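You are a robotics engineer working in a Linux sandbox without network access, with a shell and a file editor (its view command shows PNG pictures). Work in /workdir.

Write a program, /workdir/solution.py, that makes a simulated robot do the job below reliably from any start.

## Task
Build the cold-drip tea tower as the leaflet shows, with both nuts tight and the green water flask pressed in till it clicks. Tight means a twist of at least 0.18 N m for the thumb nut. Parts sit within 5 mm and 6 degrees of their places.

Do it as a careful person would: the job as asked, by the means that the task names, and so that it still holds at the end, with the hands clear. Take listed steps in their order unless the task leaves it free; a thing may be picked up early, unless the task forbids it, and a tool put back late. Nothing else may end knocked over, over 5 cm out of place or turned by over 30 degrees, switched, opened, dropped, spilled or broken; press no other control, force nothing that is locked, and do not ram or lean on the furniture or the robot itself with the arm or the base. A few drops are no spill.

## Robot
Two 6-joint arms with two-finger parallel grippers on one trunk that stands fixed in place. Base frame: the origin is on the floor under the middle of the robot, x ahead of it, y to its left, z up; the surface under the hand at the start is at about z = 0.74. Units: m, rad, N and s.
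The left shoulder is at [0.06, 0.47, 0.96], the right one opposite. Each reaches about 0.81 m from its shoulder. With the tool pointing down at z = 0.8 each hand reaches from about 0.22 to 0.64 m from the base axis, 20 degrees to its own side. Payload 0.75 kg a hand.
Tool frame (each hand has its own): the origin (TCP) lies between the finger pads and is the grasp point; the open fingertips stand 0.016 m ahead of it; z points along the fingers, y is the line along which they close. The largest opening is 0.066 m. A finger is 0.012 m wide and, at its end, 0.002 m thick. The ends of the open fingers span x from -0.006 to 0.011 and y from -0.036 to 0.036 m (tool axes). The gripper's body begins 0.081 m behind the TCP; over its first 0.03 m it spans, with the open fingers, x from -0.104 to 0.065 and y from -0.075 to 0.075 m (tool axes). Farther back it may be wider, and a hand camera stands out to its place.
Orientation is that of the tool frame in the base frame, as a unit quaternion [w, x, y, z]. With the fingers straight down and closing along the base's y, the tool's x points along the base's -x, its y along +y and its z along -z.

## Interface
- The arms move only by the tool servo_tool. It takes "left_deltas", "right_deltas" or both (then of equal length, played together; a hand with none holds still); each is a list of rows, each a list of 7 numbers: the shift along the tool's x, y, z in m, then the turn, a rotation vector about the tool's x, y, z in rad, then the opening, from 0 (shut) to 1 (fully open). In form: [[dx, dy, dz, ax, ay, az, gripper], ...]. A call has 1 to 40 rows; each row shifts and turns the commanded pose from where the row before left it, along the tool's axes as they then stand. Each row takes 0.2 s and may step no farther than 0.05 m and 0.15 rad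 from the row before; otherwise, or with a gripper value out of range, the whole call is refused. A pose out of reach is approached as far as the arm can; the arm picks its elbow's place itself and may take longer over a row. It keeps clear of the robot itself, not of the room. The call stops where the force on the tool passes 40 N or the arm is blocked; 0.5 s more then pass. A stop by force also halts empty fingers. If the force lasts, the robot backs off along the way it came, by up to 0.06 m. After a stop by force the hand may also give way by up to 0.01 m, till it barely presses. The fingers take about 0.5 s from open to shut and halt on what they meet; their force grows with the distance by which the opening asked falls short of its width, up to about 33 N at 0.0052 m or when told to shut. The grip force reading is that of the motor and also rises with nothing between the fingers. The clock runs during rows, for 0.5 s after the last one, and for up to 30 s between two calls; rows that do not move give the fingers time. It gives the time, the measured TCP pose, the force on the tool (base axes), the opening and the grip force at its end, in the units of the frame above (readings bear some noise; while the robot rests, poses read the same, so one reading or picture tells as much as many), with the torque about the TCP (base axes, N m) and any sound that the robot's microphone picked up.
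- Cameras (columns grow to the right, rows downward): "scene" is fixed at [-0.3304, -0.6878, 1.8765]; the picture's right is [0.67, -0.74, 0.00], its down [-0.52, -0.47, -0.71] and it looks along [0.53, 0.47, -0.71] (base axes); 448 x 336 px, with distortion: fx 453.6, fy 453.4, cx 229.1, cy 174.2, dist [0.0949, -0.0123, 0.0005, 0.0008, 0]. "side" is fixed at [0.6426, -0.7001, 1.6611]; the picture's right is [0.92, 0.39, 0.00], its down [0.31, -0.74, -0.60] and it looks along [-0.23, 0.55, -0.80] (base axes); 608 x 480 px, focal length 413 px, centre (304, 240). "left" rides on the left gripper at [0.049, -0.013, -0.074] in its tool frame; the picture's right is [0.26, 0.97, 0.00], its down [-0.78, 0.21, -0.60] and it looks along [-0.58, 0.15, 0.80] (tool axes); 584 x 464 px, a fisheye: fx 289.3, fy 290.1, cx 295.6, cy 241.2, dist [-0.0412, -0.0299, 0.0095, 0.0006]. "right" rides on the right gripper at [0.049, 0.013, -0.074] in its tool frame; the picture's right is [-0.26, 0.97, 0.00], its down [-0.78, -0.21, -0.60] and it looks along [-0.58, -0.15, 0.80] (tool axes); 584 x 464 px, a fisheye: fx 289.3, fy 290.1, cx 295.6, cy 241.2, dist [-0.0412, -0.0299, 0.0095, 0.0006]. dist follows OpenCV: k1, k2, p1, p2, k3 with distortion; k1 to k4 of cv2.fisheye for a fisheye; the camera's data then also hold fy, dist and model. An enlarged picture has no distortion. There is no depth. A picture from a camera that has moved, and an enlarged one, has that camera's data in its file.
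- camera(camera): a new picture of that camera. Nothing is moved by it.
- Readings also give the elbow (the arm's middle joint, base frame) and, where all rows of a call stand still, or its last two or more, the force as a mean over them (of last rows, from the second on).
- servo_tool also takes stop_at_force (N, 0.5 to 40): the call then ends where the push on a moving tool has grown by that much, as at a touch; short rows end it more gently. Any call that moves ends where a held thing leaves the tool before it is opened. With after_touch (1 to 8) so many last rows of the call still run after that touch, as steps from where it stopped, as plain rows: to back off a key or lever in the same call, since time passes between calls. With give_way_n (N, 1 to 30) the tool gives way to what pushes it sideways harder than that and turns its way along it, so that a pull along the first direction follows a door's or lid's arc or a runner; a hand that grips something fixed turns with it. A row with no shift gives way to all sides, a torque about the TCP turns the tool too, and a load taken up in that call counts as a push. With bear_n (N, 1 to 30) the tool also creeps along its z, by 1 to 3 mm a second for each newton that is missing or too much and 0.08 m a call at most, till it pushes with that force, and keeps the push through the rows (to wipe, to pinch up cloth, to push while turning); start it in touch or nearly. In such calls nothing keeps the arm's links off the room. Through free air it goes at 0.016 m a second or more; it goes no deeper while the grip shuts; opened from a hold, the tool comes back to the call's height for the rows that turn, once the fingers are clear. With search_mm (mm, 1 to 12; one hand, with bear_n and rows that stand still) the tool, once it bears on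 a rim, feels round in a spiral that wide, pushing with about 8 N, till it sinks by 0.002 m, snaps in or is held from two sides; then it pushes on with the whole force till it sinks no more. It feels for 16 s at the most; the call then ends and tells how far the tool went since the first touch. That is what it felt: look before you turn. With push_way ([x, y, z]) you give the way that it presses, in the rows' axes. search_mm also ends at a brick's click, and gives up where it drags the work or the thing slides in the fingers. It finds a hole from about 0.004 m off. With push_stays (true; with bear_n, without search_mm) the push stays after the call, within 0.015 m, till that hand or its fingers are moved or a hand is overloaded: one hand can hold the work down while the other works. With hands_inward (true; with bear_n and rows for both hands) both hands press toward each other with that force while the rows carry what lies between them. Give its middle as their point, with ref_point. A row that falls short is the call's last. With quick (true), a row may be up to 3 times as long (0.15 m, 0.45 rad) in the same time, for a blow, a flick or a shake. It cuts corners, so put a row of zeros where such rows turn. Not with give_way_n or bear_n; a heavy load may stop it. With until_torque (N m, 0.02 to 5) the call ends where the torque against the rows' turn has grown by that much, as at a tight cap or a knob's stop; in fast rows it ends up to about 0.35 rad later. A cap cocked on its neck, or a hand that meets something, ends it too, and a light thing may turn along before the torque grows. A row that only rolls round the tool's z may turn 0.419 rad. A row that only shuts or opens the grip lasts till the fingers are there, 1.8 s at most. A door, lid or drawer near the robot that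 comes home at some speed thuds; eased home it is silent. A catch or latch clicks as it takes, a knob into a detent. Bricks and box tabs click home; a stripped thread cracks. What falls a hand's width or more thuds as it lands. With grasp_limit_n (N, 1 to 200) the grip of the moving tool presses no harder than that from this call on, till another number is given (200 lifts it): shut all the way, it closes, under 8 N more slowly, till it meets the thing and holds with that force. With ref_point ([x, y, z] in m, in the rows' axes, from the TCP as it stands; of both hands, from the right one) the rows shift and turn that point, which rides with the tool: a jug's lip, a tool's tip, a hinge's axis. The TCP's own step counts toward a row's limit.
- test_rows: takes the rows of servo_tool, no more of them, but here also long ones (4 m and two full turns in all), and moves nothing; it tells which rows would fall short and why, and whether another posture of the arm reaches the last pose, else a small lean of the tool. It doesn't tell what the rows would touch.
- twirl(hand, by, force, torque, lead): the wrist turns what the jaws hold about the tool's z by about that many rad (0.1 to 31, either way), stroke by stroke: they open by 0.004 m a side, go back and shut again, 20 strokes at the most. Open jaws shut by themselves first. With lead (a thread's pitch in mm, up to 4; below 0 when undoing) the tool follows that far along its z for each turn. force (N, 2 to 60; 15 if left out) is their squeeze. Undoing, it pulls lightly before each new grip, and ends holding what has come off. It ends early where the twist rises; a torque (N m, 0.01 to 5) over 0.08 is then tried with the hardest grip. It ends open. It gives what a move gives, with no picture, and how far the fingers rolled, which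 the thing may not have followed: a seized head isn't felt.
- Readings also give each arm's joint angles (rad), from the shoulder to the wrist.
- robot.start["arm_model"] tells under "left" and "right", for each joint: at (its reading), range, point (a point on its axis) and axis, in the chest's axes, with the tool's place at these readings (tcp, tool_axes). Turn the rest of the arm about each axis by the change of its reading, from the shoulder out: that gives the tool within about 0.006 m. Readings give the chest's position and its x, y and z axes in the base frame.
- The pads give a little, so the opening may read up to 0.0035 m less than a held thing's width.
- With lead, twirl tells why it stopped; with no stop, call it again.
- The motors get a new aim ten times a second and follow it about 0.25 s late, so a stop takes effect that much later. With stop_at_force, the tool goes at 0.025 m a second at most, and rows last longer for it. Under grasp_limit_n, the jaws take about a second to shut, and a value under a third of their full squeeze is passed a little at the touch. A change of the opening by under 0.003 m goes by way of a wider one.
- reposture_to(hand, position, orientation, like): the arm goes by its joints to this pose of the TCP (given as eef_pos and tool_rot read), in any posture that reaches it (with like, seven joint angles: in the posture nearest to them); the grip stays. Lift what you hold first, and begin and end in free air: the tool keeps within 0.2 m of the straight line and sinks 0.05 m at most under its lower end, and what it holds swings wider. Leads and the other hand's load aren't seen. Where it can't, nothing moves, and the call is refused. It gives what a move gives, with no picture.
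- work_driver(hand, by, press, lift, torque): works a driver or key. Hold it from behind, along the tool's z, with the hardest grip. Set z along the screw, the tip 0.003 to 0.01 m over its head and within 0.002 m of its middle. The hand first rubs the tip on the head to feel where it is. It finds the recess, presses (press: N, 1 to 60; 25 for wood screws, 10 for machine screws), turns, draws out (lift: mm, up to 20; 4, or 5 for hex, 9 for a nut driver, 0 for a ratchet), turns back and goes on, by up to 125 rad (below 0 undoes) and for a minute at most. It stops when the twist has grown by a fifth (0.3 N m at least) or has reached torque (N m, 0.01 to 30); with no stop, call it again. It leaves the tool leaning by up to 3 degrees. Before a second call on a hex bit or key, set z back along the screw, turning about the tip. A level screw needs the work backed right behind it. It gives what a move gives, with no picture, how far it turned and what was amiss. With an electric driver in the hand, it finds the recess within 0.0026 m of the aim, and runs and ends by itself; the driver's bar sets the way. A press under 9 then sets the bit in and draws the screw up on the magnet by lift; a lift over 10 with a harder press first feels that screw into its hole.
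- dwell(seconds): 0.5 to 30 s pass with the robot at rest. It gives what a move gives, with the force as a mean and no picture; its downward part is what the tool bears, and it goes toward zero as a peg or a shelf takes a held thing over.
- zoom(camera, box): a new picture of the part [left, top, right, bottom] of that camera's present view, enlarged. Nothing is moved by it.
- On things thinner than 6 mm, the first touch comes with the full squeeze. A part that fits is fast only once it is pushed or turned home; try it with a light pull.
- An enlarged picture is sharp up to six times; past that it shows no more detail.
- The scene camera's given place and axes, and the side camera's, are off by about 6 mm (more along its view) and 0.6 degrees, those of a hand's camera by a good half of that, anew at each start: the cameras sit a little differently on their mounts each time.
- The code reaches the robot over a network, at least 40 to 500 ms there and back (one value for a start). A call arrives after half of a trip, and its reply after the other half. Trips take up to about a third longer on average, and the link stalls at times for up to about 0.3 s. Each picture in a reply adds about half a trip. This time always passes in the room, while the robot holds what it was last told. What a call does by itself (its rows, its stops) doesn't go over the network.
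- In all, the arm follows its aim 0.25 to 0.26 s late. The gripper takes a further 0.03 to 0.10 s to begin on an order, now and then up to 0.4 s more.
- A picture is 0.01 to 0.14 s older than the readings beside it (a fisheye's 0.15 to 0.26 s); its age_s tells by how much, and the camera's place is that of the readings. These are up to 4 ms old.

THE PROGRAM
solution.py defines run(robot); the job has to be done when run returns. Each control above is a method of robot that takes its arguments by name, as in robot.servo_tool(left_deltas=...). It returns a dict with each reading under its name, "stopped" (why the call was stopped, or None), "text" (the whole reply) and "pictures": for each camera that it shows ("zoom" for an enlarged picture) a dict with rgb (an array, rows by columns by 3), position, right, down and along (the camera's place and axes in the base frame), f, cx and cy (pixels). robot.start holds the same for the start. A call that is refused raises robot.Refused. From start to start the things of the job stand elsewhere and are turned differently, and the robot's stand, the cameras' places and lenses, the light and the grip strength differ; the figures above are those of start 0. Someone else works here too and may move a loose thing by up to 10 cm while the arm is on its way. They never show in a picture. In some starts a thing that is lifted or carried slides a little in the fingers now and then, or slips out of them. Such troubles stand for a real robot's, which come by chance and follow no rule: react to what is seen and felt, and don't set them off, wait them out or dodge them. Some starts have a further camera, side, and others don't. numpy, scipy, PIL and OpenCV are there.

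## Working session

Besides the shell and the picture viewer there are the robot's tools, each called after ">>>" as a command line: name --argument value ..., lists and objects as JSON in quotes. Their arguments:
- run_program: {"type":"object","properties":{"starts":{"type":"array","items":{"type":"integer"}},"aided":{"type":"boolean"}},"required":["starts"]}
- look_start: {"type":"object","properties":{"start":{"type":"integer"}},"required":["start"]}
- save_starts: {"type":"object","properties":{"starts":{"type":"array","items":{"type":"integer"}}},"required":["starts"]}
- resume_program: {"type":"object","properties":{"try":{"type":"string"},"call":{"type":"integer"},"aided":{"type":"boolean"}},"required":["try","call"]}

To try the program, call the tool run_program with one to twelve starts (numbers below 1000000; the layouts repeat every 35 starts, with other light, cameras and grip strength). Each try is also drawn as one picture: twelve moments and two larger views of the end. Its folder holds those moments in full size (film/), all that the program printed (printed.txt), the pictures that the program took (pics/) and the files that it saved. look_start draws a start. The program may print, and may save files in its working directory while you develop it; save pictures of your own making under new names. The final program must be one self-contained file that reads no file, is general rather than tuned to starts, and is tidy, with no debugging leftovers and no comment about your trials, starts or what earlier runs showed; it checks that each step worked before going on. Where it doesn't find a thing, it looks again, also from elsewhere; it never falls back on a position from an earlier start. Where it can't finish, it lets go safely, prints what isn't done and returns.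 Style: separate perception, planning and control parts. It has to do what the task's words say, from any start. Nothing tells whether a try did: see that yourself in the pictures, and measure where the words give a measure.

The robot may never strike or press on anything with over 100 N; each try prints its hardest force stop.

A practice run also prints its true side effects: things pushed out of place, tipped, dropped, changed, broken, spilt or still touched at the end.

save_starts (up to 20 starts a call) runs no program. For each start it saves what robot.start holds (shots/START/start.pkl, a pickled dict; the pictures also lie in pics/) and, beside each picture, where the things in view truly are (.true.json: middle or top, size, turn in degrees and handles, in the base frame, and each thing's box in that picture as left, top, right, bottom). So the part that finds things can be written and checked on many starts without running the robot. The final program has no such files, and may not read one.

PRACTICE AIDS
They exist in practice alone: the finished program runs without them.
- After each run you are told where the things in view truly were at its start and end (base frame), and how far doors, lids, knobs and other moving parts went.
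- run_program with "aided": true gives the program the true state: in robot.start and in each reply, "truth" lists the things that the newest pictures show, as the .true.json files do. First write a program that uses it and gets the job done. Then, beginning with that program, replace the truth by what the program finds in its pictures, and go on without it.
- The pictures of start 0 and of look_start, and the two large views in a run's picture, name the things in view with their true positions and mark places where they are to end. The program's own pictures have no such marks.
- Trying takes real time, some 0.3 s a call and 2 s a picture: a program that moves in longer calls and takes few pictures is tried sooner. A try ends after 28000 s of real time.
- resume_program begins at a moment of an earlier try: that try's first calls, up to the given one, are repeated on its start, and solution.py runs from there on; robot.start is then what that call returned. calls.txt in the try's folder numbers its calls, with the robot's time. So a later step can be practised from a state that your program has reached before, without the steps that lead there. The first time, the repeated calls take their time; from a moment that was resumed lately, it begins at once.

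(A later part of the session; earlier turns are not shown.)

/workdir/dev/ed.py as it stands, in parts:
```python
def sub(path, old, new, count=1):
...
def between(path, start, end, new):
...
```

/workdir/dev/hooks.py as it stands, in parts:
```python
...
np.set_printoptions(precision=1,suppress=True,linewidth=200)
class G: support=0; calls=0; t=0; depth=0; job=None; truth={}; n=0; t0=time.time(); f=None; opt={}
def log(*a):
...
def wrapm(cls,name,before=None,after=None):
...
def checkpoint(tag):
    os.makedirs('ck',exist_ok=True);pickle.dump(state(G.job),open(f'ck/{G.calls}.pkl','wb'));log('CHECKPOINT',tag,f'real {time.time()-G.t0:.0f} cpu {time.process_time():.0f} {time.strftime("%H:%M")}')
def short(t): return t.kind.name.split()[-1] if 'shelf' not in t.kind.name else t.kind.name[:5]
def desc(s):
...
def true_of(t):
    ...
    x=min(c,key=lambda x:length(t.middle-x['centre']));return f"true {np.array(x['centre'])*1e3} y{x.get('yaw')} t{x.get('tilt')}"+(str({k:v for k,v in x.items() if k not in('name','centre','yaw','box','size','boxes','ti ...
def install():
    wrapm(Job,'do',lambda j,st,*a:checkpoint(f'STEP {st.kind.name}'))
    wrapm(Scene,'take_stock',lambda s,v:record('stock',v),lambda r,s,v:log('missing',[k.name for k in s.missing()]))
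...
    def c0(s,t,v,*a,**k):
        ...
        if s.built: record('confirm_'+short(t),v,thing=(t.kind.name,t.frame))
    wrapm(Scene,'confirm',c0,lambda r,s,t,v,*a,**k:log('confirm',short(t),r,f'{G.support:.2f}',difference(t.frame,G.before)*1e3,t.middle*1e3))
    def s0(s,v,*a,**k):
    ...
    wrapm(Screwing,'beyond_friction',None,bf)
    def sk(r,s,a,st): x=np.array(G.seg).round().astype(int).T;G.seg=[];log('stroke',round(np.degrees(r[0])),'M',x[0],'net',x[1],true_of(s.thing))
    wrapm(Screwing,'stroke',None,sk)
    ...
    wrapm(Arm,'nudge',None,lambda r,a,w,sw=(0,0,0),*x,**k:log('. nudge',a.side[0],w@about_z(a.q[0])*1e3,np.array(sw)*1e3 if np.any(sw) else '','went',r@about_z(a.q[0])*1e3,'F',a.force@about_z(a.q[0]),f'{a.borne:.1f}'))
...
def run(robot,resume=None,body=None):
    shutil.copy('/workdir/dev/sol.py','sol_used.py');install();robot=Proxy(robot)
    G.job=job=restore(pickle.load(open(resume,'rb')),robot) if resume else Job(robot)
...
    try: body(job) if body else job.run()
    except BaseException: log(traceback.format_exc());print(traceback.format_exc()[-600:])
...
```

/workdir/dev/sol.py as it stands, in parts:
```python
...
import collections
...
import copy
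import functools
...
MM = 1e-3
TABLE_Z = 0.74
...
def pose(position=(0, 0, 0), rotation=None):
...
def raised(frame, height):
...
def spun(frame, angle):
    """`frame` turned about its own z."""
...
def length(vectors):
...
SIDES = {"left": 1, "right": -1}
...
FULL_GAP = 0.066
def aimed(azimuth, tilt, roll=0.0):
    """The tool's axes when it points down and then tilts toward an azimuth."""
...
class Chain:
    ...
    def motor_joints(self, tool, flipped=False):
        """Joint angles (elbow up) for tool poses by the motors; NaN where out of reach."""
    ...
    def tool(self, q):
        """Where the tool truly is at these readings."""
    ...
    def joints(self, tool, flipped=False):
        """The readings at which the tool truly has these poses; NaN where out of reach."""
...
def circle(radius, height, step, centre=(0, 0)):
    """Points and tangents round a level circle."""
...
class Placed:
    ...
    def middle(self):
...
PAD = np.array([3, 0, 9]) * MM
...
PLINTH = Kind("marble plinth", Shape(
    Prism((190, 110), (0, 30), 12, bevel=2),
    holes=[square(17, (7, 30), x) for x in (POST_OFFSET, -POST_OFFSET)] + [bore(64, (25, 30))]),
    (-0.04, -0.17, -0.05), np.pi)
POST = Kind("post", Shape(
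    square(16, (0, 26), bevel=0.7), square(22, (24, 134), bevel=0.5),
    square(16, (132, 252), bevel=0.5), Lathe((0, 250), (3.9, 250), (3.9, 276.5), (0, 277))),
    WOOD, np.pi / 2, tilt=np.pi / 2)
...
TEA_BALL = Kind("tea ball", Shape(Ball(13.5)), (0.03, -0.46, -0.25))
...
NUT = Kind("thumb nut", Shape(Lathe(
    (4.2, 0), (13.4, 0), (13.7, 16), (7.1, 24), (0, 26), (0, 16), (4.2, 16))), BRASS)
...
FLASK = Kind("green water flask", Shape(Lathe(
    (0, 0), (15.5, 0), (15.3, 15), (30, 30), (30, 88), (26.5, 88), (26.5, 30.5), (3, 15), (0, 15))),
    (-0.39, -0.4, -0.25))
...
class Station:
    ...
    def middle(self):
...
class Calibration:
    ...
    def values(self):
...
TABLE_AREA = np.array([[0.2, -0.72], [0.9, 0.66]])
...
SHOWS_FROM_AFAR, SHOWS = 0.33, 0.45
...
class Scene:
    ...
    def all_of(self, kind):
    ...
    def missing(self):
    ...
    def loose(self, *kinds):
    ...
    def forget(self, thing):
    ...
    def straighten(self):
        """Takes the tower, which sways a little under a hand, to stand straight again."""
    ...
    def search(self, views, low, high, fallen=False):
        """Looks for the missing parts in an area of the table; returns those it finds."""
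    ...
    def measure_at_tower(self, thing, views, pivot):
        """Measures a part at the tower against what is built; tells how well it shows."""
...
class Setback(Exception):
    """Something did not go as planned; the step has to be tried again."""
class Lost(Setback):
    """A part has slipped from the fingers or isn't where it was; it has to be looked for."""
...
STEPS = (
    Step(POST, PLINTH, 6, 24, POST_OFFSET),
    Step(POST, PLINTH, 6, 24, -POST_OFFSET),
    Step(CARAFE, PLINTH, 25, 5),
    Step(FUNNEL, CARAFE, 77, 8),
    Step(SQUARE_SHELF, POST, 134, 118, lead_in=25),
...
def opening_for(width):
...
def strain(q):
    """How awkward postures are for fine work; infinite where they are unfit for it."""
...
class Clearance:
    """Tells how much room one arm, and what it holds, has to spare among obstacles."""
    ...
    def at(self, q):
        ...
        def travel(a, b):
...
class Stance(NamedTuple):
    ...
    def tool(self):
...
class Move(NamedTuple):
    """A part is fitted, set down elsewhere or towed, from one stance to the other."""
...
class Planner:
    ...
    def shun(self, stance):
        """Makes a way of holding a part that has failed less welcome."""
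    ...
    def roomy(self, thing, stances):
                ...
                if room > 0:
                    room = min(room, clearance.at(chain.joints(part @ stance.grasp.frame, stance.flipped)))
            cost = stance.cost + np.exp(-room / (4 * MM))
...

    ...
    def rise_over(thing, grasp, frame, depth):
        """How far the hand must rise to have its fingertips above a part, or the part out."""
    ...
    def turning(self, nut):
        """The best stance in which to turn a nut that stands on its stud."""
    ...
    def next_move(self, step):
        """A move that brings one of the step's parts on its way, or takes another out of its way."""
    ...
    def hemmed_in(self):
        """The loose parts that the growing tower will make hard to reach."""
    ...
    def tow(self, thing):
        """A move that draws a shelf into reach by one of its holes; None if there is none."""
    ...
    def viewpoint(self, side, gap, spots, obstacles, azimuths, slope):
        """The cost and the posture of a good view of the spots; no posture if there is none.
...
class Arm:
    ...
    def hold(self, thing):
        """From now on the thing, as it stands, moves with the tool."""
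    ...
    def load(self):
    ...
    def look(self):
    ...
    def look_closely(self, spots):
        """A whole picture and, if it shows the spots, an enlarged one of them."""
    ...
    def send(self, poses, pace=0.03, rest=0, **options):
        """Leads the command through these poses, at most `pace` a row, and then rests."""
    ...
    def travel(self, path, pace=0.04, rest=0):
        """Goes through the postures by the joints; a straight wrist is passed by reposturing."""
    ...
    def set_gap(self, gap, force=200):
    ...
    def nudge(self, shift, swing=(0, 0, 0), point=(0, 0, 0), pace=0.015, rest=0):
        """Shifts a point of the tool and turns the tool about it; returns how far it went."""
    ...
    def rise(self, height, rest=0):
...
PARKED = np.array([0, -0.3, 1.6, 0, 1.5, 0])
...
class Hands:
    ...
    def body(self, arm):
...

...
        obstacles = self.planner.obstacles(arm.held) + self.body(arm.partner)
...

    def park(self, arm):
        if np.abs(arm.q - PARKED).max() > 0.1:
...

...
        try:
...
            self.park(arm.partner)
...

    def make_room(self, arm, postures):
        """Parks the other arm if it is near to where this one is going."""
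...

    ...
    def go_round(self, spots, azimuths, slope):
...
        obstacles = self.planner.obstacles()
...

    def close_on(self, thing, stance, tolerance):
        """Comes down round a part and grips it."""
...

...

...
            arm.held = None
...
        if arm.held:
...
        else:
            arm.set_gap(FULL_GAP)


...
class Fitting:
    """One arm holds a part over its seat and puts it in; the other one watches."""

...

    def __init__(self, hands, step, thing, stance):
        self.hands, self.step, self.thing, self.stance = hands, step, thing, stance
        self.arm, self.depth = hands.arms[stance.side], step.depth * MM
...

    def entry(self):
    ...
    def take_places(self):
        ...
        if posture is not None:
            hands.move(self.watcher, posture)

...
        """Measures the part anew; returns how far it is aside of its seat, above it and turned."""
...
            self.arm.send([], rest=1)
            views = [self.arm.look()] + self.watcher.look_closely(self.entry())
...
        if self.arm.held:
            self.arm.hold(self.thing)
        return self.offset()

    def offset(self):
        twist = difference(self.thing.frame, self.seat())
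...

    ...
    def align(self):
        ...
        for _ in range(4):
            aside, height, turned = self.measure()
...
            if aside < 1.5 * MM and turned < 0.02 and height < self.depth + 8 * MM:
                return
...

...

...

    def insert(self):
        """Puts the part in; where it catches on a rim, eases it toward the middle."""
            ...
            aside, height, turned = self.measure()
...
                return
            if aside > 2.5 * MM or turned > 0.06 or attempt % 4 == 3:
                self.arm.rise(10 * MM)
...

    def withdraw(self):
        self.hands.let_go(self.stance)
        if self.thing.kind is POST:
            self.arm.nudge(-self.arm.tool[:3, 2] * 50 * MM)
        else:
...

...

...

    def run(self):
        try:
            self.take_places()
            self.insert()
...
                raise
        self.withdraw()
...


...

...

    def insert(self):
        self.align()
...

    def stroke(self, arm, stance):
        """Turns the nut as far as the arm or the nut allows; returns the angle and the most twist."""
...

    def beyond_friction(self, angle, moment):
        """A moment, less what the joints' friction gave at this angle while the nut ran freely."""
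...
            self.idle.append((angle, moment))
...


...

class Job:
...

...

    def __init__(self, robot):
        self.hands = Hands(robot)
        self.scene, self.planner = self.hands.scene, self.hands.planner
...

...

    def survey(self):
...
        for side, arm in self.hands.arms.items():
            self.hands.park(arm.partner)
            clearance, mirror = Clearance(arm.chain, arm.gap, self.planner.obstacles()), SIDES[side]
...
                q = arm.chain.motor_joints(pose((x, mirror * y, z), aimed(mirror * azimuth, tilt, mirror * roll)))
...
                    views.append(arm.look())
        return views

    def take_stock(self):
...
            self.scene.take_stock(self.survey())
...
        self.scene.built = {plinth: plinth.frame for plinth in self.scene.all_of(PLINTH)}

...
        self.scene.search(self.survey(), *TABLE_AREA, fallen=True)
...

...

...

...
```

```bash
cd /workdir; cat > /tmp/e.py <<'EOF'
from ed import *
between('65','    def move(self','    def make_room','''    def path(self, arm, goal):
        obstacles = self.planner.obstacles(arm.held) + self.body(arm.partner)
        return Clearance(arm.chain, arm.gap, obstacles, arm.load).path(arm.q, goal)

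    def park(self, arm):
        if np.abs(arm.q - PARKED).max() > 0.1:
            arm.travel(self.path(arm, PARKED))

    def move(self, arm, goal):
        try:
            path = self.path(arm, goal)
        except Setback:
            self.park(arm.partner)
            path = self.path(arm, goal)
        arm.travel(path, rest=2)

''')
sub('65','stance.flipped), rest=2)','stance.flipped))')
between('65','    def views_round','    def close_on','''    def go_round(self, spots, azimuths, slope, *left_out):
        """Aims a camera at the spots along each of the azimuths; yields the arm each time."""
        obstacles = self.planner.obstacles(*left_out)
        for azimuth in azimuths:
            offers = {arm: self.planner.viewpoint(arm.side, arm.gap, spots, obstacles, [azimuth], slope)
                      for arm in self.arms.values()}
            arm = min(offers, key=lambda arm: offers[arm][0])
            if offers[arm][1] is not None:
                self.make_room(arm, [offers[arm][1]])
                self.move(arm, offers[arm][1])
                yield arm

''')

sub('70','''the other one watches."""

''','''the other one watches."""

    SECOND_LOOK = (0.9, -0.9), 0.6  # azimuths, slope

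''')
sub('70','''        self.watcher = self.arm.partner
''','''        self.watcher, self.shown = self.arm.partner, False
''')
sub('70','posture, rest=2)','posture)')
between('70','    def measure(self):','    def offset','''    def measure(self, views=None):
        """Measures the part anew; returns how far it is aside of its seat, above it and turned."""
        if views is None:
            self.arm.send([], rest=1)
            views = [self.arm.look()] + self.watcher.look_closely(self.entry())
        pivot = self.arm.tool @ pose(PAD) if self.arm.held else self.thing.frame
        self.shown = self.hands.scene.measure_at_tower(self.thing, views, pivot) > SHOWS
        if self.arm.held:
            self.arm.hold(self.thing)
        return self.offset()

''')
sub('70','''            aside, height, turned = self.measure()
            if aside < 1.5 * MM''','''            aside, height, turned = self.measure()
            if not self.shown or turned > 0.6:
                raise Setback(f"the {self.thing.kind.name} isn't held as it should be")
            if aside < 1.5 * MM''')
sub('70','''            if height < 2 * MM:
                return
''','''            if self.is_home():
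                return
''')
sub('70','''    def insert(self):''','''    def is_home(self):
        return self.offset()[1] < 2 * MM

    def insert(self):''')
between('70','    def withdraw(self):','    def stroke(self','''    def withdraw(self):
        self.hands.let_go(self.stance)
        if self.thing.kind is POST:
            self.arm.nudge(-self.arm.tool[:3, 2] * 50 * MM)
        else:
            self.arm.rise(Planner.rise_over(self.thing, self.stance.grasp, self.stance.part, 5 * MM))

    def sits(self, views=None):
        self.thing.frame = self.seat()
        aside, height, turned = self.measure(views)
        return self.shown and aside < 3.5 * MM and abs(height) < 2.5 * MM and turned < 0.08

    def check(self):
        """Sees that the part sits in its seat, if need be from elsewhere, and counts it as built."""
        if not self.sits():
            arms = self.hands.go_round(self.entry(), *self.SECOND_LOOK)
            if not self.sits([view for arm in arms for view in arm.look_closely(self.entry())]):
                if self.shown:
                    raise Setback(f"the {self.thing.kind.name} doesn't sit right")
                raise Lost(self.thing, "is not in its seat")
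        self.hands.scene.straighten()
        self.hands.scene.built[self.thing] = self.thing.frame = self.seat()

    def run(self):
        try:
            self.take_places()
            self.insert()
        except Lost:
            if self.offset()[0] > 20 * MM:
                raise
        self.withdraw()
        self.check()


class Dropping(Fitting):
    """The fingers don't fit into the sieve, so the tea ball is let go in its mouth."""

    SECOND_LOOK = (0.0,), 1.4

    def insert(self):
        self.align()
        self.arm.lower(self.goal(0), self.foot, 1 * MM, stride=4 * MM)

    def withdraw(self):
        super().withdraw()
        self.step = self.step._replace(height=4, depth=20)

    def sits(self, views=None):
        super().sits(views)
        return self.shown and self.offset()[1] < 15 * MM


class Pressing(Fitting):
    """The flask is home only once it has clicked."""

    def insert(self):
        self.arm.heard = ""
        super().insert()

    def is_home(self):
        return "snap" in self.arm.heard or "click" in self.arm.heard

    def sink(self):
        super().sink()
        for push in (6, 9, 12, 15):
            if not self.is_home() and self.offset()[1] < self.depth / 2:
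                self.arm.lower(self.goal(-8 * MM), self.foot, 3 * MM, stride=3 * MM, push=push)

    def sits(self, views=None):
        return super().sits(views) and self.is_home()


class Screwing(Fitting):
    """Turns a nut down its stud stroke by stroke, the tilted hand swinging round the stud."""

    PITCH, TRAVEL = 1.25 * MM, 7.5 * MM
    STRIDE, CREEP = np.radians(15), np.radians(4)
    FELT, TIGHT, ENOUGH = 0.09, 0.22, 0.26  # N m

    def __init__(self, hands, step, nut):
        hands.scene.straighten()
        super().__init__(hands, step._replace(height=step.height - self.TRAVEL / MM), nut, hands.planner.turning(nut))
        self.left, self.twist, self.idle = self.TRAVEL, 0.0, []

    def run(self):
        self.take_places()
        self.left = np.clip(self.measure()[1], 0, self.TRAVEL)
        if not self.shown:
            raise Lost(self.thing, "is not on its stud")
        self.arm.set_gap(opening_for(self.stance.grasp.width))
        self.tighten()
        self.arm.rise(self.stance.rise)
        self.check()

    def tighten(self):
        """Turns till two strokes, each with a fresh grip, have found the nut tight."""
        arm, stance, tight = self.arm, self.stance, 0
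        self.hands.scene.straighten()
        seat = pose(self.seat()[:3, 3], stance.part[:3, :3])
        for _ in range(int(60 / stance.sweep)):
            stance = stance._replace(part=raised(seat, self.left))
            self.hands.scene.built[self.thing] = stance.part
            self.hands.close_on(self.thing, stance, 0.7 * MM)
            angle, peak = self.stroke(arm, stance)
            self.hands.let_go(stance)
            tight = tight + 1 if peak > self.TIGHT else tight * (peak > self.FELT)
            if tight == 2:
                return
            self.left = max(self.left - angle / (2 * np.pi) * self.PITCH, 0)
            back = np.array([spun(raised(stance.part, 7 * MM), -left) for left in np.linspace(angle, 0, 5)])
            arm.travel(arm.chain.joints(back @ stance.grasp.frame, stance.flipped), rest=1)
        raise Setback("the nut doesn't get tight")

''')
sub('70','if self.turned < 2 * np.pi and moment < 0.5:','if self.left > 3 * self.PITCH and len(self.idle) < 24 and moment < 0.5:')
between('70','class Job:',None,'''class Job:
    """Works through the steps; after a setback it frees the hands, looks again and goes on."""

    PATIENCE = 8

    def __init__(self, robot):
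        self.hands = Hands(robot)
        self.scene, self.planner = self.hands.scene, self.hands.planner
        self.surveys = self.done = 0
        self.move = self.lost = None

    # ---- looking

    def survey(self):
        """Pictures of the whole table from both hands, from other places each time."""
        views, random = [], np.random.default_rng(self.surveys)
        stops = SURVEY + random.normal(0, [0.015, 0.04, 0, 0.4, 0.15, 0.4], np.shape(SURVEY)) * (self.surveys > 0)
        self.surveys += 1
        for side, arm in self.hands.arms.items():
            self.hands.park(arm.partner)
            clearance, mirror = Clearance(arm.chain, arm.gap, self.planner.obstacles()), SIDES[side]
            for x, y, z, azimuth, tilt, roll in stops:
                q = arm.chain.motor_joints(pose((x, mirror * y, z), aimed(mirror * azimuth, tilt, mirror * roll)))
                if strain(q) < np.inf and clearance.at(q) > 20 * MM:
                    self.hands.move(arm, q)
                    views.append(arm.look())
        return views

    def take_stock(self):
        while self.scene.missing() and self.surveys < 3:
            self.scene.take_stock(self.survey())
        if not self.scene.all_of(PLINTH):
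            self.look_for(PLINTH)
        self.scene.built = {plinth: plinth.frame for plinth in self.scene.all_of(PLINTH)}

    def look_for(self, kind):
        self.scene.search(self.survey(), *TABLE_AREA, fallen=True)
        if not self.scene.loose(kind):
            raise Setback(f"the {kind.name} is nowhere to be seen")

    def look_round(self, place):
        """Looks for missing parts near a place on the table."""
        spots = circle(0.1, TABLE_Z + 20 * MM, 0.03, place)[0]
        views = [arm.look() for arm in self.hands.go_round(spots, np.arange(5) * 2 * np.pi / 5, 1.05)]
        self.scene.search(views, place - 0.25, place + 0.25, fallen=True)

    # ---- setbacks

    def persist(self, task, *arguments):
        for _ in range(self.PATIENCE):
            try:
                self.recover()
                return task(*arguments)
            except Setback as setback:
                print(f"Setback: {setback}")
                if isinstance(setback, Lost):
                    self.lost = setback.thing
                elif self.move:
                    self.planner.shun(self.move.take)
        raise Setback("too many setbacks")

    def recover(self):
        self.scene.straighten()
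        if self.move:
            self.hands.break_off(self.move)
            self.move = None
        if self.lost:
            lost, self.lost = self.lost, None
            self.scene.forget(lost)
            self.look_round(lost.middle[:2])

    # ---- building

    def make(self, move, step=None):
        self.move = move
        if move.how == "tow":
            self.hands.tow(move.thing, move.take, move.put)
        else:
            self.hands.take(move.thing, move.take)
            if move.how == "set down":
                self.hands.set_down(move.thing, move.put)
            else:
                fitting = {TEA_BALL: Dropping, FLASK: Pressing}.get(step.kind, Fitting)
                fitting(self.hands, step, move.thing, move.put).run()
        self.move = None

    def clear_site(self):
        """Fetches the parts that could not be reached past the tower later."""
        for thing in dict.fromkeys(self.planner.hemmed_in()):
            if move := self.planner.aside(thing):
                self.make(move)

    def do(self, step):
        for _ in range(self.PATIENCE):
            if len(self.scene.built) > self.done + 1:
                break
            if not self.scene.loose(step.kind):
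                self.look_for(step.kind)
            self.make(self.planner.next_move(step), step)
        else:
            raise Setback(f"the {step.kind.name} gets no nearer to its seat")
        if step.kind is NUT:
            screwing = Screwing(self.hands, step, list(self.scene.built)[-1])
            self.move = Move(0, "turn", screwing.thing, screwing.stance, screwing.stance)
            screwing.run()
            self.move = None

    def clear_hands(self):
        for arm in self.hands.arms.values():
            self.hands.move(arm, PARKED)

    def run(self):
        with contextlib.suppress(Setback):
            self.persist(self.take_stock)
            self.persist(self.clear_site)
            for step in STEPS[self.done:]:
                self.persist(self.do, step)
                self.done += 1
        self.lost = None
        with contextlib.suppress(Setback):
            self.persist(self.clear_hands)
        left = [step.kind.name for step in STEPS[self.done:]]
        print("Not done: " + ", ".join(left) if left else "The tower is built.")


def run(robot):
    Job(robot).run()
''')
sub('10','import copy','import contextlib\nimport copy')
between('65','    def back_off',None,'''    def break_off(self, move):
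        """Frees the hand in the middle of a move; a part that it carries goes back where it was."""
        arm = self.arms[move.take.side]
        stance = min(move.take, move.put, key=lambda stance: length((stance.tool - arm.tool)[:2, 3]))
        if move.how == "turn" or not arm.held:
            arm.held = None
            arm.set_gap(0 if move.how == "tow" else max(opening_for(stance.grasp.width), arm.gap))
        miss = arm.miss(raised(stance.tool, stance.rise), PAD)
        if length(miss[:2]) < 60 * MM and miss[2] > 5 * MM:
            arm.rise(miss[2])
        if arm.held:
            self.set_down(move.thing, move.take)
        else:
            arm.set_gap(FULL_GAP)
''')
sub('65','slope, *left_out):','slope):')
sub('65','self.planner.obstacles(*left_out)','self.planner.obstacles()')

# hooks
H='/workdir/dev/hooks.py'
sub(H,"wrapm(Planner,'transfer',None,lambda r,*a,**k:log('plan',desc(r[0]),'>',desc(r[1]),r[2]))","wrapm(Job,'make',lambda j,m,*a:log('plan',m.how,short(m.thing),desc(m.take),'>',desc(m.put)))")
sub(H,"true_of(s.nut)","true_of(s.thing)")
sub(H,"np.round(G.support,2).tolist()","f'{G.support:.2f}'",0)
sub(H,"class G: calls=0;","class G: support=0; calls=0;")
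sub(H,"try: body(job) if body else job.run()","if resume and job.scene.built: job.take_stock=lambda:0;job.done=st_done(job)\n    try: body(job) if body else job.run()")
sub(H,"def run(robot,","def st_done(job): return job.done or len(job.scene.built)-1\ndef run(robot,")
sub(H,"cpu {time.process_time():.0f}","cpu {time.process_time():.0f} {time.strftime(\"%H:%M\")}")
EOF
./p /tmp/e.py; cat > solution.py <<'EOF'
import sys; sys.path.insert(0,'/workdir/dev')
import hooks
def run(robot): hooks.run(robot)
EOF
./p -c "
from hooks import *
d,job,v=load('/tmp/stock12.pkl')
for s,a in job.hands.arms.items():
  m=SIDES[s];print([float(strain(a.chain.motor_joints(pose((x,m*y,z),aimed(m*az,t,m*r)))).round(1)) for x,y,z,az,t,r in SURVEY])
"; python -m pyflakes dev/sol.py 2>&1 | head; for r in runs/014*; do tail -1 $r/log.txt; stat -c %y $r/sol_used.py $r/log.txt; done; free -m
```

```text
[0.0, 0.3, 0.2, 0.2, 0.3, 0.3, 0.3, 0.3, 0.1, 0.2, 0.3, 0.2]
[0.0, 0.3, 0.2, 0.2, 0.3, 0.3, 0.3, 0.3, 0.1, 0.2, 0.3, 0.2]
python3.13: No module named pyflakes
 232   217  CHECKPOINT END real 93 cpu 2
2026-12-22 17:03:50.743126722 +0000
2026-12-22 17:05:23.513491490 +0000
 247   252  CHECKPOINT END real 106 cpu 2
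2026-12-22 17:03:51.101695368 +0000
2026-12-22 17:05:37.331352214 +0000
 253   321  CHECKPOINT END real 130 cpu 2
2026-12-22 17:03:51.053802433 +0000
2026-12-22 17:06:00.536199536 +0000
               total        used        free      shared  buff/cache   available
Mem:            3984         350        3577          13         278        3634
Swap:              0           0           0
```

```bash
cd /workdir; cat >> dev/hooks.py <<'EOF'
def locked(cls,name):
    import fcntl,ctypes
    old=getattr(cls,name)
    def f(*a,**k):
        if getattr(G,'lock',0): return old(*a,**k)
        with open(f'/tmp/heavy{os.getpid()%2}.lock','w') as h:
            fcntl.flock(h,fcntl.LOCK_EX);G.lock=1
            try: return old(*a,**k)
            finally: G.lock=0;ctypes.CDLL(None).malloc_trim(0)
    setattr(cls,name,f)
EOF
sed -i "s/^def install():/def install():\n    locked(Scene,'take_stock');locked(Scene,'search')/" dev/hooks.py; ./p -c "import hooks,ctypes;ctypes.CDLL(None).malloc_trim(0);hooks.install()"; df -h /workdir | tail -1; du -sh runs
```

```text
/dev/vda        252G  2.7G   79G   4% /
749M	runs
```

>>> run_program --starts '[0,6,14,17,1,3,5,9]' --aided true

```text
start 0: the program ran to its end; ended at 1983 s after 1438 calls; force stops 0; side effects: none; picture: runs/024_start0/film.png
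truly, at the start (base frame, m): tower post middle [0.52, 0.109, 0.751], turned -90.0 degrees; tower post middle [0.399, 0.163, 0.751], turned -87.0 degrees; square-holed shelf middle [0.556, -0.213, 0.746], turned -6.0 degrees; round-holed shelf middle [0.748, -0.347, 0.746], turned 88.0 degrees; glass carafe middle [0.557, 0.242, 0.782], turned -56.0 degrees; china funnel middle [0.59, 0.393, 0.75], turned 40.0 degrees; leaf chamber middle [0.358, 0.388, 0.777], turned -94.0 degrees; tall sieve middle [0.38, 0.256, 0.769], turned 75.0 degrees; rolled tea ball middle [0.283, -0.01, 0.754], turned 6.0 degrees; drip spreader middle [0.288, -0.205, 0.748], turned 169.0 degrees; brass dripper middle [0.512, -0.36, 0.76], turned 42.0 degrees; walnut lid middle [0.366, -0.301, 0.753], turned -100.0 degrees; thumb nut middle [0.277, 0.11, 0.753], turned 85.0 degrees; thumb nut middle [0.35, 0.03, 0.753], turned -177.0 degrees; green water flask middle [0.424, -0.45, 0.784], turned 112.0 degrees; tiny dish middle [0.31, -0.125, 0.746], turned -90.0 degrees
truly, at the end (base frame, m): tower post middle [0.48, 0.018, 0.884], turned 179.0 degrees; tower post middle [0.48, -0.117, 0.885], turned 179.0 degrees; square-holed shelf middle [0.48, -0.05, 0.886], turned 90.0 degrees; round-holed shelf middle [0.479, -0.049, 1.004], turned 90.0 degrees; glass carafe middle [0.481, -0.05, 0.808], turned -88.0 degrees; china funnel middle [0.481, -0.05, 0.852], turned 114.0 degrees; leaf chamber middle [0.48, -0.049, 0.915], turned 11.0 degrees; tall sieve middle [0.48, -0.049, 0.933], turned 179.0 degrees; rolled tea ball middle [0.48, -0.048, 0.922], turned -54.0 degrees; drip spreader middle [0.48, -0.049, 0.965], turned -8.0 degrees; brass dripper middle [0.474, -0.05, 1.012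], turned -90.0 degrees; walnut lid middle [0.479, -0.05, 1.114], turned -93.0 degrees; thumb nut middle [0.48, 0.018, 1.023], turned 158.0 degrees; thumb nut middle [0.48, -0.117, 1.023], turned 125.0 degrees; green water flask middle [0.479, -0.05, 1.063], turned -157.0 degrees
Setback: the round-holed shelf isn't where it was left
The tower is built.

start 6: the program ran to its end; ended at 1194 s after 621 calls; force stops 0; side effects: none; picture: runs/024_start6/film.png
truly, at the start (base frame, m): tower post middle [0.542, 0.005, 0.751], turned -89.0 degrees; tower post middle [0.547, 0.073, 0.751], turned -95.0 degrees; square-holed shelf middle [0.733, -0.249, 0.746], turned -97.0 degrees; round-holed shelf middle [0.597, -0.395, 0.746], turned 4.0 degrees; glass carafe middle [0.659, 0.163, 0.782], turned 67.0 degrees; china funnel middle [0.628, 0.319, 0.75], turned 22.0 degrees; leaf chamber middle [0.522, 0.246, 0.777], turned 90.0 degrees; tall sieve middle [0.393, 0.152, 0.769], turned 114.0 degrees; rolled tea ball middle [0.457, -0.158, 0.754], turned -41.0 degrees; drip spreader middle [0.439, -0.482, 0.748], turned -103.0 degrees; brass dripper middle [0.459, -0.306, 0.76], turned 5.0 degrees; walnut lid middle [0.59, -0.565, 0.753], turned -136.0 degrees; thumb nut middle [0.443, -0.081, 0.753], turned -33.0 degrees; thumb nut middle [0.375, -0.303, 0.753], turned 114.0 degrees; green water flask middle [0.534, -0.302, 0.784], turned -3.0 degrees; tiny dish middle [0.41, -0.225, 0.746], turned -90.0 degrees
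truly, at the end (base frame, m): tower post middle [0.58, -0.082, 0.885], turned -90.0 degrees; tower post middle [0.58, -0.218, 0.885], turned 0.0 degrees; square-holed shelf middle [0.733, -0.249, 0.746], turned -97.0 degrees; round-holed shelf middle [0.597, -0.395, 0.746], turned 4.0 degrees; glass carafe middle [0.171, -0.098, 0.076], turned 8.0 degrees; china funnel middle [0.628, 0.319, 0.75], turned 22.0 degrees; leaf chamber middle [0.522, 0.246, 0.777], turned 90.0 degrees; tall sieve middle [0.393, 0.152, 0.769], turned 114.0 degrees; rolled tea ball middle [0.457, -0.158, 0.754], turned -41.0 degrees; drip spreader middle [0.439, -0.482, 0.748], turned -103.0 degrees; brass dripper middle [0.459, -0.306, 0.76], turned 5.0 degrees; walnut lid middle [0.59, -0.565, 0.753], turned -136.0 degrees; thumb nut middle [0.443, -0.081, 0.753], turned -33.0 degrees; thumb nut middle [0.375, -0.303, 0.753], turned 114.0 degrees; green water flask middle [0.534, -0.302, 0.784], turned -3.0 degrees
Setback: the post isn't where it was left
Setback: the glass carafe isn't where it was left
Setback: the glass carafe is nowhere to be seen
Setback: the glass carafe is nowhere to be seen
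Setback: the glass carafe is nowhere to be seen
Setback: the glass carafe is nowhere to be seen
Setback: the glass carafe is nowhere to be seen
Setback: the glass carafe is nowhere to be seen
Setback: the glass carafe is nowhere to be seen
Not done: glass carafe, china funnel, square-holed shelf, leaf chamber, sieve, tea ball, drip spreader, round-holed shelf, thumb nut, thumb nut, brass dripper, green water flask, walnut lid

start 14: the program ran to its end; ended at 2322 s after 1725 calls; force stops 0; side effects: tower upper on the floor; picture: runs/024_start14/film.png
truly, at the start (base frame, m): tower post middle [0.587, 0.175, 0.751], turned -91.0 degrees; tower post middle [0.538, 0.222, 0.751], turned -89.0 degrees; square-holed shelf middle [0.615, -0.101, 0.746], turned -2.0 degrees; round-holed shelf middle [0.577, -0.185, 0.746], turned -4.0 degrees; glass carafe middle [0.653, 0.495, 0.782], turned 136.0 degrees; china funnel middle [0.394, 0.447, 0.75], turned -12.0 degrees; leaf chamber middle [0.448, 0.329, 0.777], turned -143.0 degrees; tall sieve middle [0.57, 0.355, 0.769], turned 164.0 degrees; rolled tea ball middle [0.352, -0.003, 0.754], turned -95.0 degrees; drip spreader middle [0.458, -0.335, 0.748], turned 137.0 degrees; brass dripper middle [0.398, -0.21, 0.76], turned -170.0 degrees; walnut lid middle [0.61, -0.356, 0.753], turned -69.0 degrees; thumb nut middle [0.385, -0.135, 0.753], turned 179.0 degrees; thumb nut middle [0.43, 0.063, 0.753], turned 133.0 degrees; green water flask middle [0.758, -0.385, 0.784], turned 58.0 degrees; tiny dish middle [0.41, -0.025, 0.746], turned -90.0 degrees
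truly, at the end (base frame, m): tower post middle [0.58, 0.119, 0.884], turned -92.0 degrees; tower post middle [0.576, -0.017, 0.884], turned -92.0 degrees; square-holed shelf middle [0.579, 0.051, 0.886], turned 88.0 degrees; round-holed shelf middle [0.286, 0.07, 0.006], turned 127.0 degrees; glass carafe middle [0.579, 0.05, 0.808], turned -175.0 degrees; china funnel middle [0.579, 0.051, 0.852], turned 172.0 degrees; leaf chamber middle [0.579, 0.051, 0.914], turned 158.0 degrees; tall sieve middle [0.579, 0.05, 0.933], turned 121.0 degrees; rolled tea ball middle [0.579, 0.049, 0.922], turned -7.0 degrees; drip spreader middle [0.58, 0.05, 0.964], turned -164.0 degrees; brass dripper middle [0.398, -0.21, 0.76], turned -170.0 degrees; walnut lid middle [0.61, -0.356, 0.753], turned -69.0 degrees; thumb nut middle [0.385, -0.135, 0.753], turned 179.0 degrees; thumb nut middle [0.43, 0.063, 0.753], turned 133.0 degrees; green water flask middle [0.758, -0.385, 0.784], turned 58.0 degrees
Setback: the post doesn't go in
Setback: the post isn't where it was left
Setback: the post isn't where it was left
Setback: the post doesn't go in
Setback: the post doesn't go in
Setback: the round-holed shelf isn't where it was left
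Setback: the round-holed shelf is nowhere to be seen
Setback: the round-holed shelf is nowhere to be seen
Setback: the round-holed shelf is nowhere to be seen
Setback: the round-holed shelf is nowhere to be seen
Setback: the round-holed shelf is nowhere to be seen
Setback: the round-holed shelf is nowhere to be seen
Setback: the round-holed shelf is nowhere to be seen
Not done: round-holed shelf, thumb nut, thumb nut, brass dripper, green water flask, walnut lid

start 17: the program ran to its end; ended at 1255 s after 843 calls; force stops 0; side effects: none; picture: runs/024_start17/film.png
truly, at the start (base frame, m): tower post middle [0.488, 0.151, 0.751], turned -93.0 degrees; tower post middle [0.516, 0.2, 0.751], turned -91.0 degrees; square-holed shelf middle [0.539, -0.155, 0.746], turned 0.0 degrees; round-holed shelf middle [0.618, -0.259, 0.746], turned -11.0 degrees; glass carafe middle [0.641, 0.271, 0.782], turned -30.0 degrees; china funnel middle [0.62, 0.372, 0.75], turned 150.0 degrees; leaf chamber middle [0.449, 0.468, 0.777], turned 70.0 degrees; tall sieve middle [0.387, 0.306, 0.769], turned -153.0 degrees; rolled tea ball middle [0.361, -0.321, 0.754], turned 127.0 degrees; drip spreader middle [0.553, -0.468, 0.748], turned 159.0 degrees; brass dripper middle [0.404, 0.029, 0.76], turned 89.0 degrees; walnut lid middle [0.44, -0.245, 0.753], turned 119.0 degrees; thumb nut middle [0.304, -0.225, 0.753], turned 109.0 degrees; thumb nut middle [0.309, 0.222, 0.753], turned -159.0 degrees; green water flask middle [0.665, -0.07, 0.784], turned 66.0 degrees; tiny dish middle [0.36, -0.075, 0.746], turned -90.0 degrees
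truly, at the end (base frame, m): 
Setback: the tea ball is not in its seat
Setback: the tea ball is nowhere to be seen
Setback: the tea ball is nowhere to be seen
Setback: the tea ball is nowhere to be seen
Setback: the tea ball is nowhere to be seen
Setback: the tea ball is nowhere to be seen
Setback: the tea ball is nowhere to be seen
Setback: the tea ball is nowhere to be seen
Not done: tea ball, drip spreader, round-holed shelf, thumb nut, thumb nut, brass dripper, green water flask, walnut lid

start 1: the program ran to its end; ended at 1070 s after 862 calls; force stops 0; side effects: none; picture: runs/024_start1/film.png
truly, at the start (base frame, m): tower post middle [0.48, 0.19, 0.751], turned -87.0 degrees; tower post middle [0.498, 0.249, 0.751], turned -89.0 degrees; square-holed shelf middle [0.539, -0.108, 0.746], turned 4.0 degrees; round-holed shelf middle [0.666, -0.199, 0.746], turned 177.0 degrees; glass carafe middle [0.546, 0.479, 0.782], turned -41.0 degrees; china funnel middle [0.362, 0.338, 0.75], turned 178.0 degrees; leaf chamber middle [0.643, 0.454, 0.777], turned 40.0 degrees; tall sieve middle [0.59, 0.346, 0.769], turned -173.0 degrees; rolled tea ball middle [0.527, 0.344, 0.754], turned -114.0 degrees; drip spreader middle [0.364, -0.134, 0.748], turned -43.0 degrees; brass dripper middle [0.403, -0.417, 0.76], turned -38.0 degrees; walnut lid middle [0.485, -0.223, 0.753], turned -105.0 degrees; thumb nut middle [0.299, 0.25, 0.753], turned -64.0 degrees; thumb nut middle [0.361, 0.091, 0.753], turned 171.0 degrees; green water flask middle [0.376, -0.261, 0.784], turned 90.0 degrees; tiny dish middle [0.36, -0.025, 0.746], turned -90.0 degrees
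truly, at the end (base frame, m): tower post middle [0.53, 0.118, 0.884], turned -90.0 degrees; tower post middle [0.53, -0.018, 0.884], turned -180.0 degrees; square-holed shelf middle [0.529, 0.05, 0.886], turned 90.0 degrees; round-holed shelf middle [0.666, -0.199, 0.746], turned 177.0 degrees; glass carafe middle [0.53, 0.05, 0.808], turned -117.0 degrees; china funnel middle [0.531, 0.049, 0.852], turned 63.0 degrees; leaf chamber middle [0.529, 0.05, 0.914], turned 167.0 degrees; tall sieve middle [0.509, -0.071, 0.764], turned -100.0 degrees; rolled tea ball middle [0.498, -0.07, 0.758], turned -62.0 degrees; drip spreader middle [0.532, 0.051, 0.954], turned -153.0 degrees; brass dripper middle [0.403, -0.417, 0.76], turned -38.0 degrees; walnut lid middle [0.486, -0.224, 0.753], turned -105.0 degrees; thumb nut middle [0.299, 0.25, 0.753], turned -64.0 degrees; thumb nut middle [0.361, 0.091, 0.753], turned 171.0 degrees; green water flask middle [0.376, -0.261, 0.784], turned 90.0 degrees
Setback: the fingers don't get round the drip spreader
Setback: out of reach
Setback: the drip spreader doesn't sit right
Setback: the drip spreader doesn't sit right
Setback: the drip spreader doesn't sit right
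Setback: the drip spreader doesn't sit right
Setback: the drip spreader doesn't sit right
Setback: the drip spreader doesn't sit right
Not done: drip spreader, round-holed shelf, thumb nut, thumb nut, brass dripper, green water flask, walnut lid

start 3: the program ran to its end; ended at 2550 s after 1761 calls; force stops 0; side effects: none; picture: runs/024_start3/film.png
truly, at the start (base frame, m): tower post middle [0.454, 0.045, 0.751], turned -92.0 degrees; tower post middle [0.418, 0.11, 0.751], turned -85.0 degrees; square-holed shelf middle [0.593, -0.257, 0.746], turned 4.0 degrees; round-holed shelf middle [0.549, -0.345, 0.746], turned 3.0 degrees; glass carafe middle [0.657, 0.18, 0.782], turned -52.0 degrees; china funnel middle [0.535, 0.195, 0.75], turned -84.0 degrees; leaf chamber middle [0.587, 0.303, 0.777], turned 26.0 degrees; tall sieve middle [0.446, 0.277, 0.769], turned -1.0 degrees; rolled tea ball middle [0.371, -0.11, 0.754], turned -156.0 degrees; drip spreader middle [0.405, -0.303, 0.748], turned -51.0 degrees; brass dripper middle [0.37, -0.562, 0.76], turned -71.0 degrees; walnut lid middle [0.374, -0.461, 0.753], turned 127.0 degrees; thumb nut middle [0.425, -0.022, 0.753], turned -157.0 degrees; thumb nut middle [0.319, -0.089, 0.753], turned -20.0 degrees; green water flask middle [0.509, -0.488, 0.784], turned -9.0 degrees; tiny dish middle [0.36, -0.175, 0.746], turned -90.0 degrees
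truly, at the end (base frame, m): tower post middle [0.53, -0.032, 0.885], turned -91.0 degrees; tower post middle [0.53, -0.168, 0.885], turned -92.0 degrees; square-holed shelf middle [0.53, -0.1, 0.886], turned 90.0 degrees; round-holed shelf middle [0.53, -0.1, 1.004], turned 91.0 degrees; glass carafe middle [0.531, -0.099, 0.808], turned 99.0 degrees; china funnel middle [0.531, -0.099, 0.852], turned 77.0 degrees; leaf chamber middle [0.53, -0.1, 0.915], turned -1.0 degrees; tall sieve middle [0.531, -0.1, 0.933], turned -41.0 degrees; rolled tea ball middle [0.53, -0.098, 0.922], turned 109.0 degrees; drip spreader middle [0.531, -0.1, 0.965], turned 35.0 degrees; brass dripper middle [0.524, -0.1, 1.012], turned -97.0 degrees; walnut lid middle [0.366, -0.454, 0.753], turned 127.0 degrees; thumb nut middle [0.53, -0.168, 1.023], turned 144.0 degrees; thumb nut middle [0.53, -0.032, 1.023], turned -123.0 degrees; green water flask middle [0.398, -0.51, 0.77], turned -93.0 degrees
Setback: the green water flask is no longer where it was
Setback: the green water flask is nowhere to be seen
Setback: the green water flask is nowhere to be seen
Setback: the green water flask is nowhere to be seen
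Setback: the green water flask is nowhere to be seen
Setback: the green water flask is nowhere to be seen
Setback: the green water flask is nowhere to be seen
Setback: the green water flask is nowhere to be seen
Not done: green water flask, walnut lid

start 5: the program ran to its end; ended at 2303 s after 1535 calls; force stops 0; side effects: none; picture: runs/024_start5/film.png
truly, at the start (base frame, m): tower post middle [0.43, 0.05, 0.751], turned -87.0 degrees; tower post middle [0.434, 0.117, 0.751], turned -81.0 degrees; square-holed shelf middle [0.598, -0.267, 0.746], turned -15.0 degrees; round-holed shelf middle [0.565, -0.406, 0.746], turned 22.0 degrees; glass carafe middle [0.437, 0.215, 0.782], turned -155.0 degrees; china funnel middle [0.424, 0.357, 0.75], turned -159.0 degrees; leaf chamber middle [0.548, 0.2, 0.777], turned 102.0 degrees; tall sieve middle [0.332, -0.074, 0.769], turned 114.0 degrees; rolled tea ball middle [0.369, -0.152, 0.754], turned 61.0 degrees; drip spreader middle [0.277, -0.283, 0.748], turned -33.0 degrees; brass dripper middle [0.379, -0.377, 0.76], turned -99.0 degrees; walnut lid middle [0.296, -0.461, 0.753], turned 23.0 degrees; thumb nut middle [0.318, -0.382, 0.753], turned 91.0 degrees; thumb nut middle [0.281, 0.186, 0.753], turned -36.0 degrees; green water flask middle [0.43, -0.525, 0.784], turned 12.0 degrees; tiny dish middle [0.31, -0.175, 0.746], turned -90.0 degrees
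truly, at the end (base frame, m): tower post middle [0.48, -0.168, 0.885], turned -91.0 degrees; tower post middle [0.48, -0.032, 0.885], turned 179.0 degrees; square-holed shelf middle [0.48, -0.1, 0.886], turned -90.0 degrees; round-holed shelf middle [0.48, -0.1, 1.004], turned 90.0 degrees; glass carafe middle [0.481, -0.101, 0.808], turned 144.0 degrees; china funnel middle [0.481, -0.101, 0.852], turned -144.0 degrees; leaf chamber middle [0.481, -0.1, 0.915], turned 117.0 degrees; tall sieve middle [0.481, -0.1, 0.933], turned 95.0 degrees; rolled tea ball middle [0.48, -0.099, 0.922], turned 44.0 degrees; drip spreader middle [0.481, -0.1, 0.965], turned -167.0 degrees; brass dripper middle [0.474, -0.101, 1.012], turned -83.0 degrees; walnut lid middle [0.48, -0.101, 1.114], turned -160.0 degrees; thumb nut middle [0.48, -0.167, 1.023], turned -152.0 degrees; thumb nut middle [0.48, -0.032, 1.023], turned 15.0 degrees; green water flask middle [0.48, -0.101, 1.063], turned 125.0 degrees
Setback: the post isn't where it was left
Setback: the left arm has no free path
Setback: the left arm has no free path
Setback: the square-holed shelf slipped out of the fingers
Setback: the square-holed shelf isn't where it was left
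Setback: the square-holed shelf isn't where it was left
Setback: the sieve is no longer where it was
The tower is built.

start 9: the program ran to its end; ended at 2148 s after 1376 calls; force stops 0; side effects: tower valve is still touched; picture: runs/024_start9/film.png
truly, at the start (base frame, m): tower post middle [0.442, 0.193, 0.751], turned -90.0 degrees; tower post middle [0.437, 0.252, 0.751], turned -89.0 degrees; square-holed shelf middle [0.49, -0.141, 0.746], turned 2.0 degrees; round-holed shelf middle [0.508, -0.24, 0.746], turned 13.0 degrees; glass carafe middle [0.284, 0.507, 0.782], turned 118.0 degrees; china funnel middle [0.361, 0.366, 0.75], turned -96.0 degrees; leaf chamber middle [0.458, 0.324, 0.777], turned 132.0 degrees; tall sieve middle [0.398, 0.542, 0.769], turned -66.0 degrees; rolled tea ball middle [0.288, 0.123, 0.754], turned 142.0 degrees; drip spreader middle [0.285, -0.294, 0.748], turned 148.0 degrees; brass dripper middle [0.261, -0.175, 0.76], turned 20.0 degrees; walnut lid middle [0.505, -0.353, 0.753], turned 9.0 degrees; thumb nut middle [0.316, -0.095, 0.753], turned 118.0 degrees; thumb nut middle [0.284, 0.305, 0.753], turned 152.0 degrees; green water flask middle [0.668, -0.217, 0.784], turned -56.0 degrees; tiny dish middle [0.31, -0.025, 0.746], turned -90.0 degrees
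truly, at the end (base frame, m): tower post middle [0.48, -0.018, 0.885], turned 179.0 degrees; tower post middle [0.48, 0.118, 0.885], turned -92.0 degrees; square-holed shelf middle [0.48, 0.05, 0.886], turned 90.0 degrees; round-holed shelf middle [0.479, 0.049, 1.004], turned 90.0 degrees; glass carafe middle [0.48, 0.049, 0.808], turned -18.0 degrees; china funnel middle [0.481, 0.049, 0.852], turned 40.0 degrees; leaf chamber middle [0.48, 0.05, 0.915], turned 71.0 degrees; tall sieve middle [0.479, 0.05, 0.933], turned 161.0 degrees; rolled tea ball middle [0.479, 0.05, 0.922], turned -97.0 degrees; drip spreader middle [0.479, 0.049, 0.965], turned 6.0 degrees; brass dripper middle [0.261, -0.165, 0.804], turned 81.0 degrees; walnut lid middle [0.505, -0.353, 0.753], turned 9.0 degrees; thumb nut middle [0.48, -0.018, 1.023], turned -2.0 degrees; thumb nut middle [0.48, 0.118, 1.023], turned -90.0 degrees; green water flask middle [0.668, -0.217, 0.784], turned -56.0 degrees; tiny dish middle [0.31, -0.025, 0.746], turned -90.0 degrees
Setback: the brass dripper isn't held as it should be
Setback: out of reach
Setback: out of reach
Setback: out of reach
Setback: out of reach
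Setback: out of reach
Setback: out of reach
Setback: out of reach
Setback: out of reach
Setback: out of reach
Setback: out of reach
Setback: out of reach
Setback: out of reach
Setback: out of reach
Setback: out of reach
Setback: out of reach
Not done: brass dripper, green water flask, walnut lid
```

```bash
cd /workdir; for s in 0 6 14 17 1 3 5 9; do echo $s $(grep -m1 CHECKPOINT runs/024_start$s/log.txt | cut -c20-) $(tail -1 runs/024_start$s/log.txt); done; ./lg 024_start6 0 290 | grep -vE "nudge|travel|repos|lower|measure|gap" | cut -c1-170
```

```text
0 INT STEP post real 238 cpu 39 20:35 1438 1983 CHECKPOINT END real 2678 cpu 173 21:15
6 INT STEP post real 229 cpu 45 20:34 621 1194 CHECKPOINT END real 1500 cpu 151 20:55
14 INT STEP post real 236 cpu 44 20:35 1725 2322 CHECKPOINT END real 2587 cpu 245 21:14
17 INT STEP post real 138 cpu 42 20:32 843 1255 CHECKPOINT END real 1531 cpu 159 20:56
1 INT STEP post real 141 cpu 40 20:33 862 1070 CHECKPOINT END real 1469 cpu 172 20:55
3 INT STEP post real 135 cpu 38 20:32 1761 2550 CHECKPOINT END real 3126 cpu 260 21:22
5 INT STEP post real 177 cpu 40 20:33 1535 2303 CHECKPOINT END real 2997 cpu 230 21:20
9 INT STEP post real 185 cpu 39 20:34 1376 2148 CHECKPOINT END real 2786 cpu 158 21:17
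 52 94 missing []
 52 94 CHECKPOINT STEP post real 229 cpu 45 20:34
 52 94 plan set down post l c1.1 t10 at [511 83 760] q[-0.7 1 0.9 0 1 -0.8] > l c0.7 t10 at [339 -1 760] q[-1 0.8 1.3 -0.1 0.8 0.3]
 54 129 confirm post True 0.77 [-0.3 0.1 0.1 0.3 0.3 -2.1] [535.7 81.2 750.7]
 78 158 confirm post False 0.29 [0 0 0 0 0 0] [345.7 -25.5 751]
 78 158 SETBACK make the post isn't where it was left
 92 201 search [('post', array([341.6, -29.3, 751.1]), 89)]
 92 201 CHECKPOINT STEP post real 336 cpu 56 20:36
 92 201 plan fit post r c0.9 t20 at [336 -4 761] q[0.9 0.8 1.4 0.4 0.7 -1.1] > r c0.3 t-70 at [574 -219 858] q[0.1 0.9 1.3 1.3 1.2 1]
 95 221 confirm post True 0.81 [-0.2 -0.8 -0 -0.1 -0.4 -0.8] [341.2 -30.1 751.1]
 194 319 CHECKPOINT STEP post real 502 cpu 73 20:38
 194 319 plan set down post l c1.4 t30 at [476 12 760] q[-1 1 1 0.5 0.9 -1.4] > l c1.1 t30 at [411 33 760] q[-0.7 0.8 1.4 -0.7 0.7 1.4]
 196 326 confirm post True 0.80 [-0.3 0.7 0.1 0.1 0.4 -2.4] [531.2 13.8 750.8]
 222 359 confirm post True 0.83 [2.3 -2.6 0.1 0.3 -0.4 -2.2] [403.5 -23.9 751]
 222 359 plan fit post r c0.9 t20 at [408 2 761] q[0.9 0.9 1.2 0.2 0.7 -0.7] > r c0.4 t-70 at [562 -73 858] q[0.9 0.9 1.4 -1.7 0.8 -1]
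 225 372 confirm post True 0.84 [-1 -0.2 -0.1 -0.4 -0.4 4.4] [403.1 -24.2 751]
 276 427 CHECKPOINT STEP glass carafe real 623 cpu 83 20:40
 276 427 plan set down carafe l c0.4 t30 at [646 175 826] q[-0.4 0.9 1 -0.1 0.7 0] > l c0.3 t30 at [298 -27 826] q[-1 0.7 1.4 -0.7 0.8 1.3]
 278 434 confirm carafe True 0.89 [-0.5 0 -0 -0.3 -0.1 0] [647.2 173.6 782.6]
```

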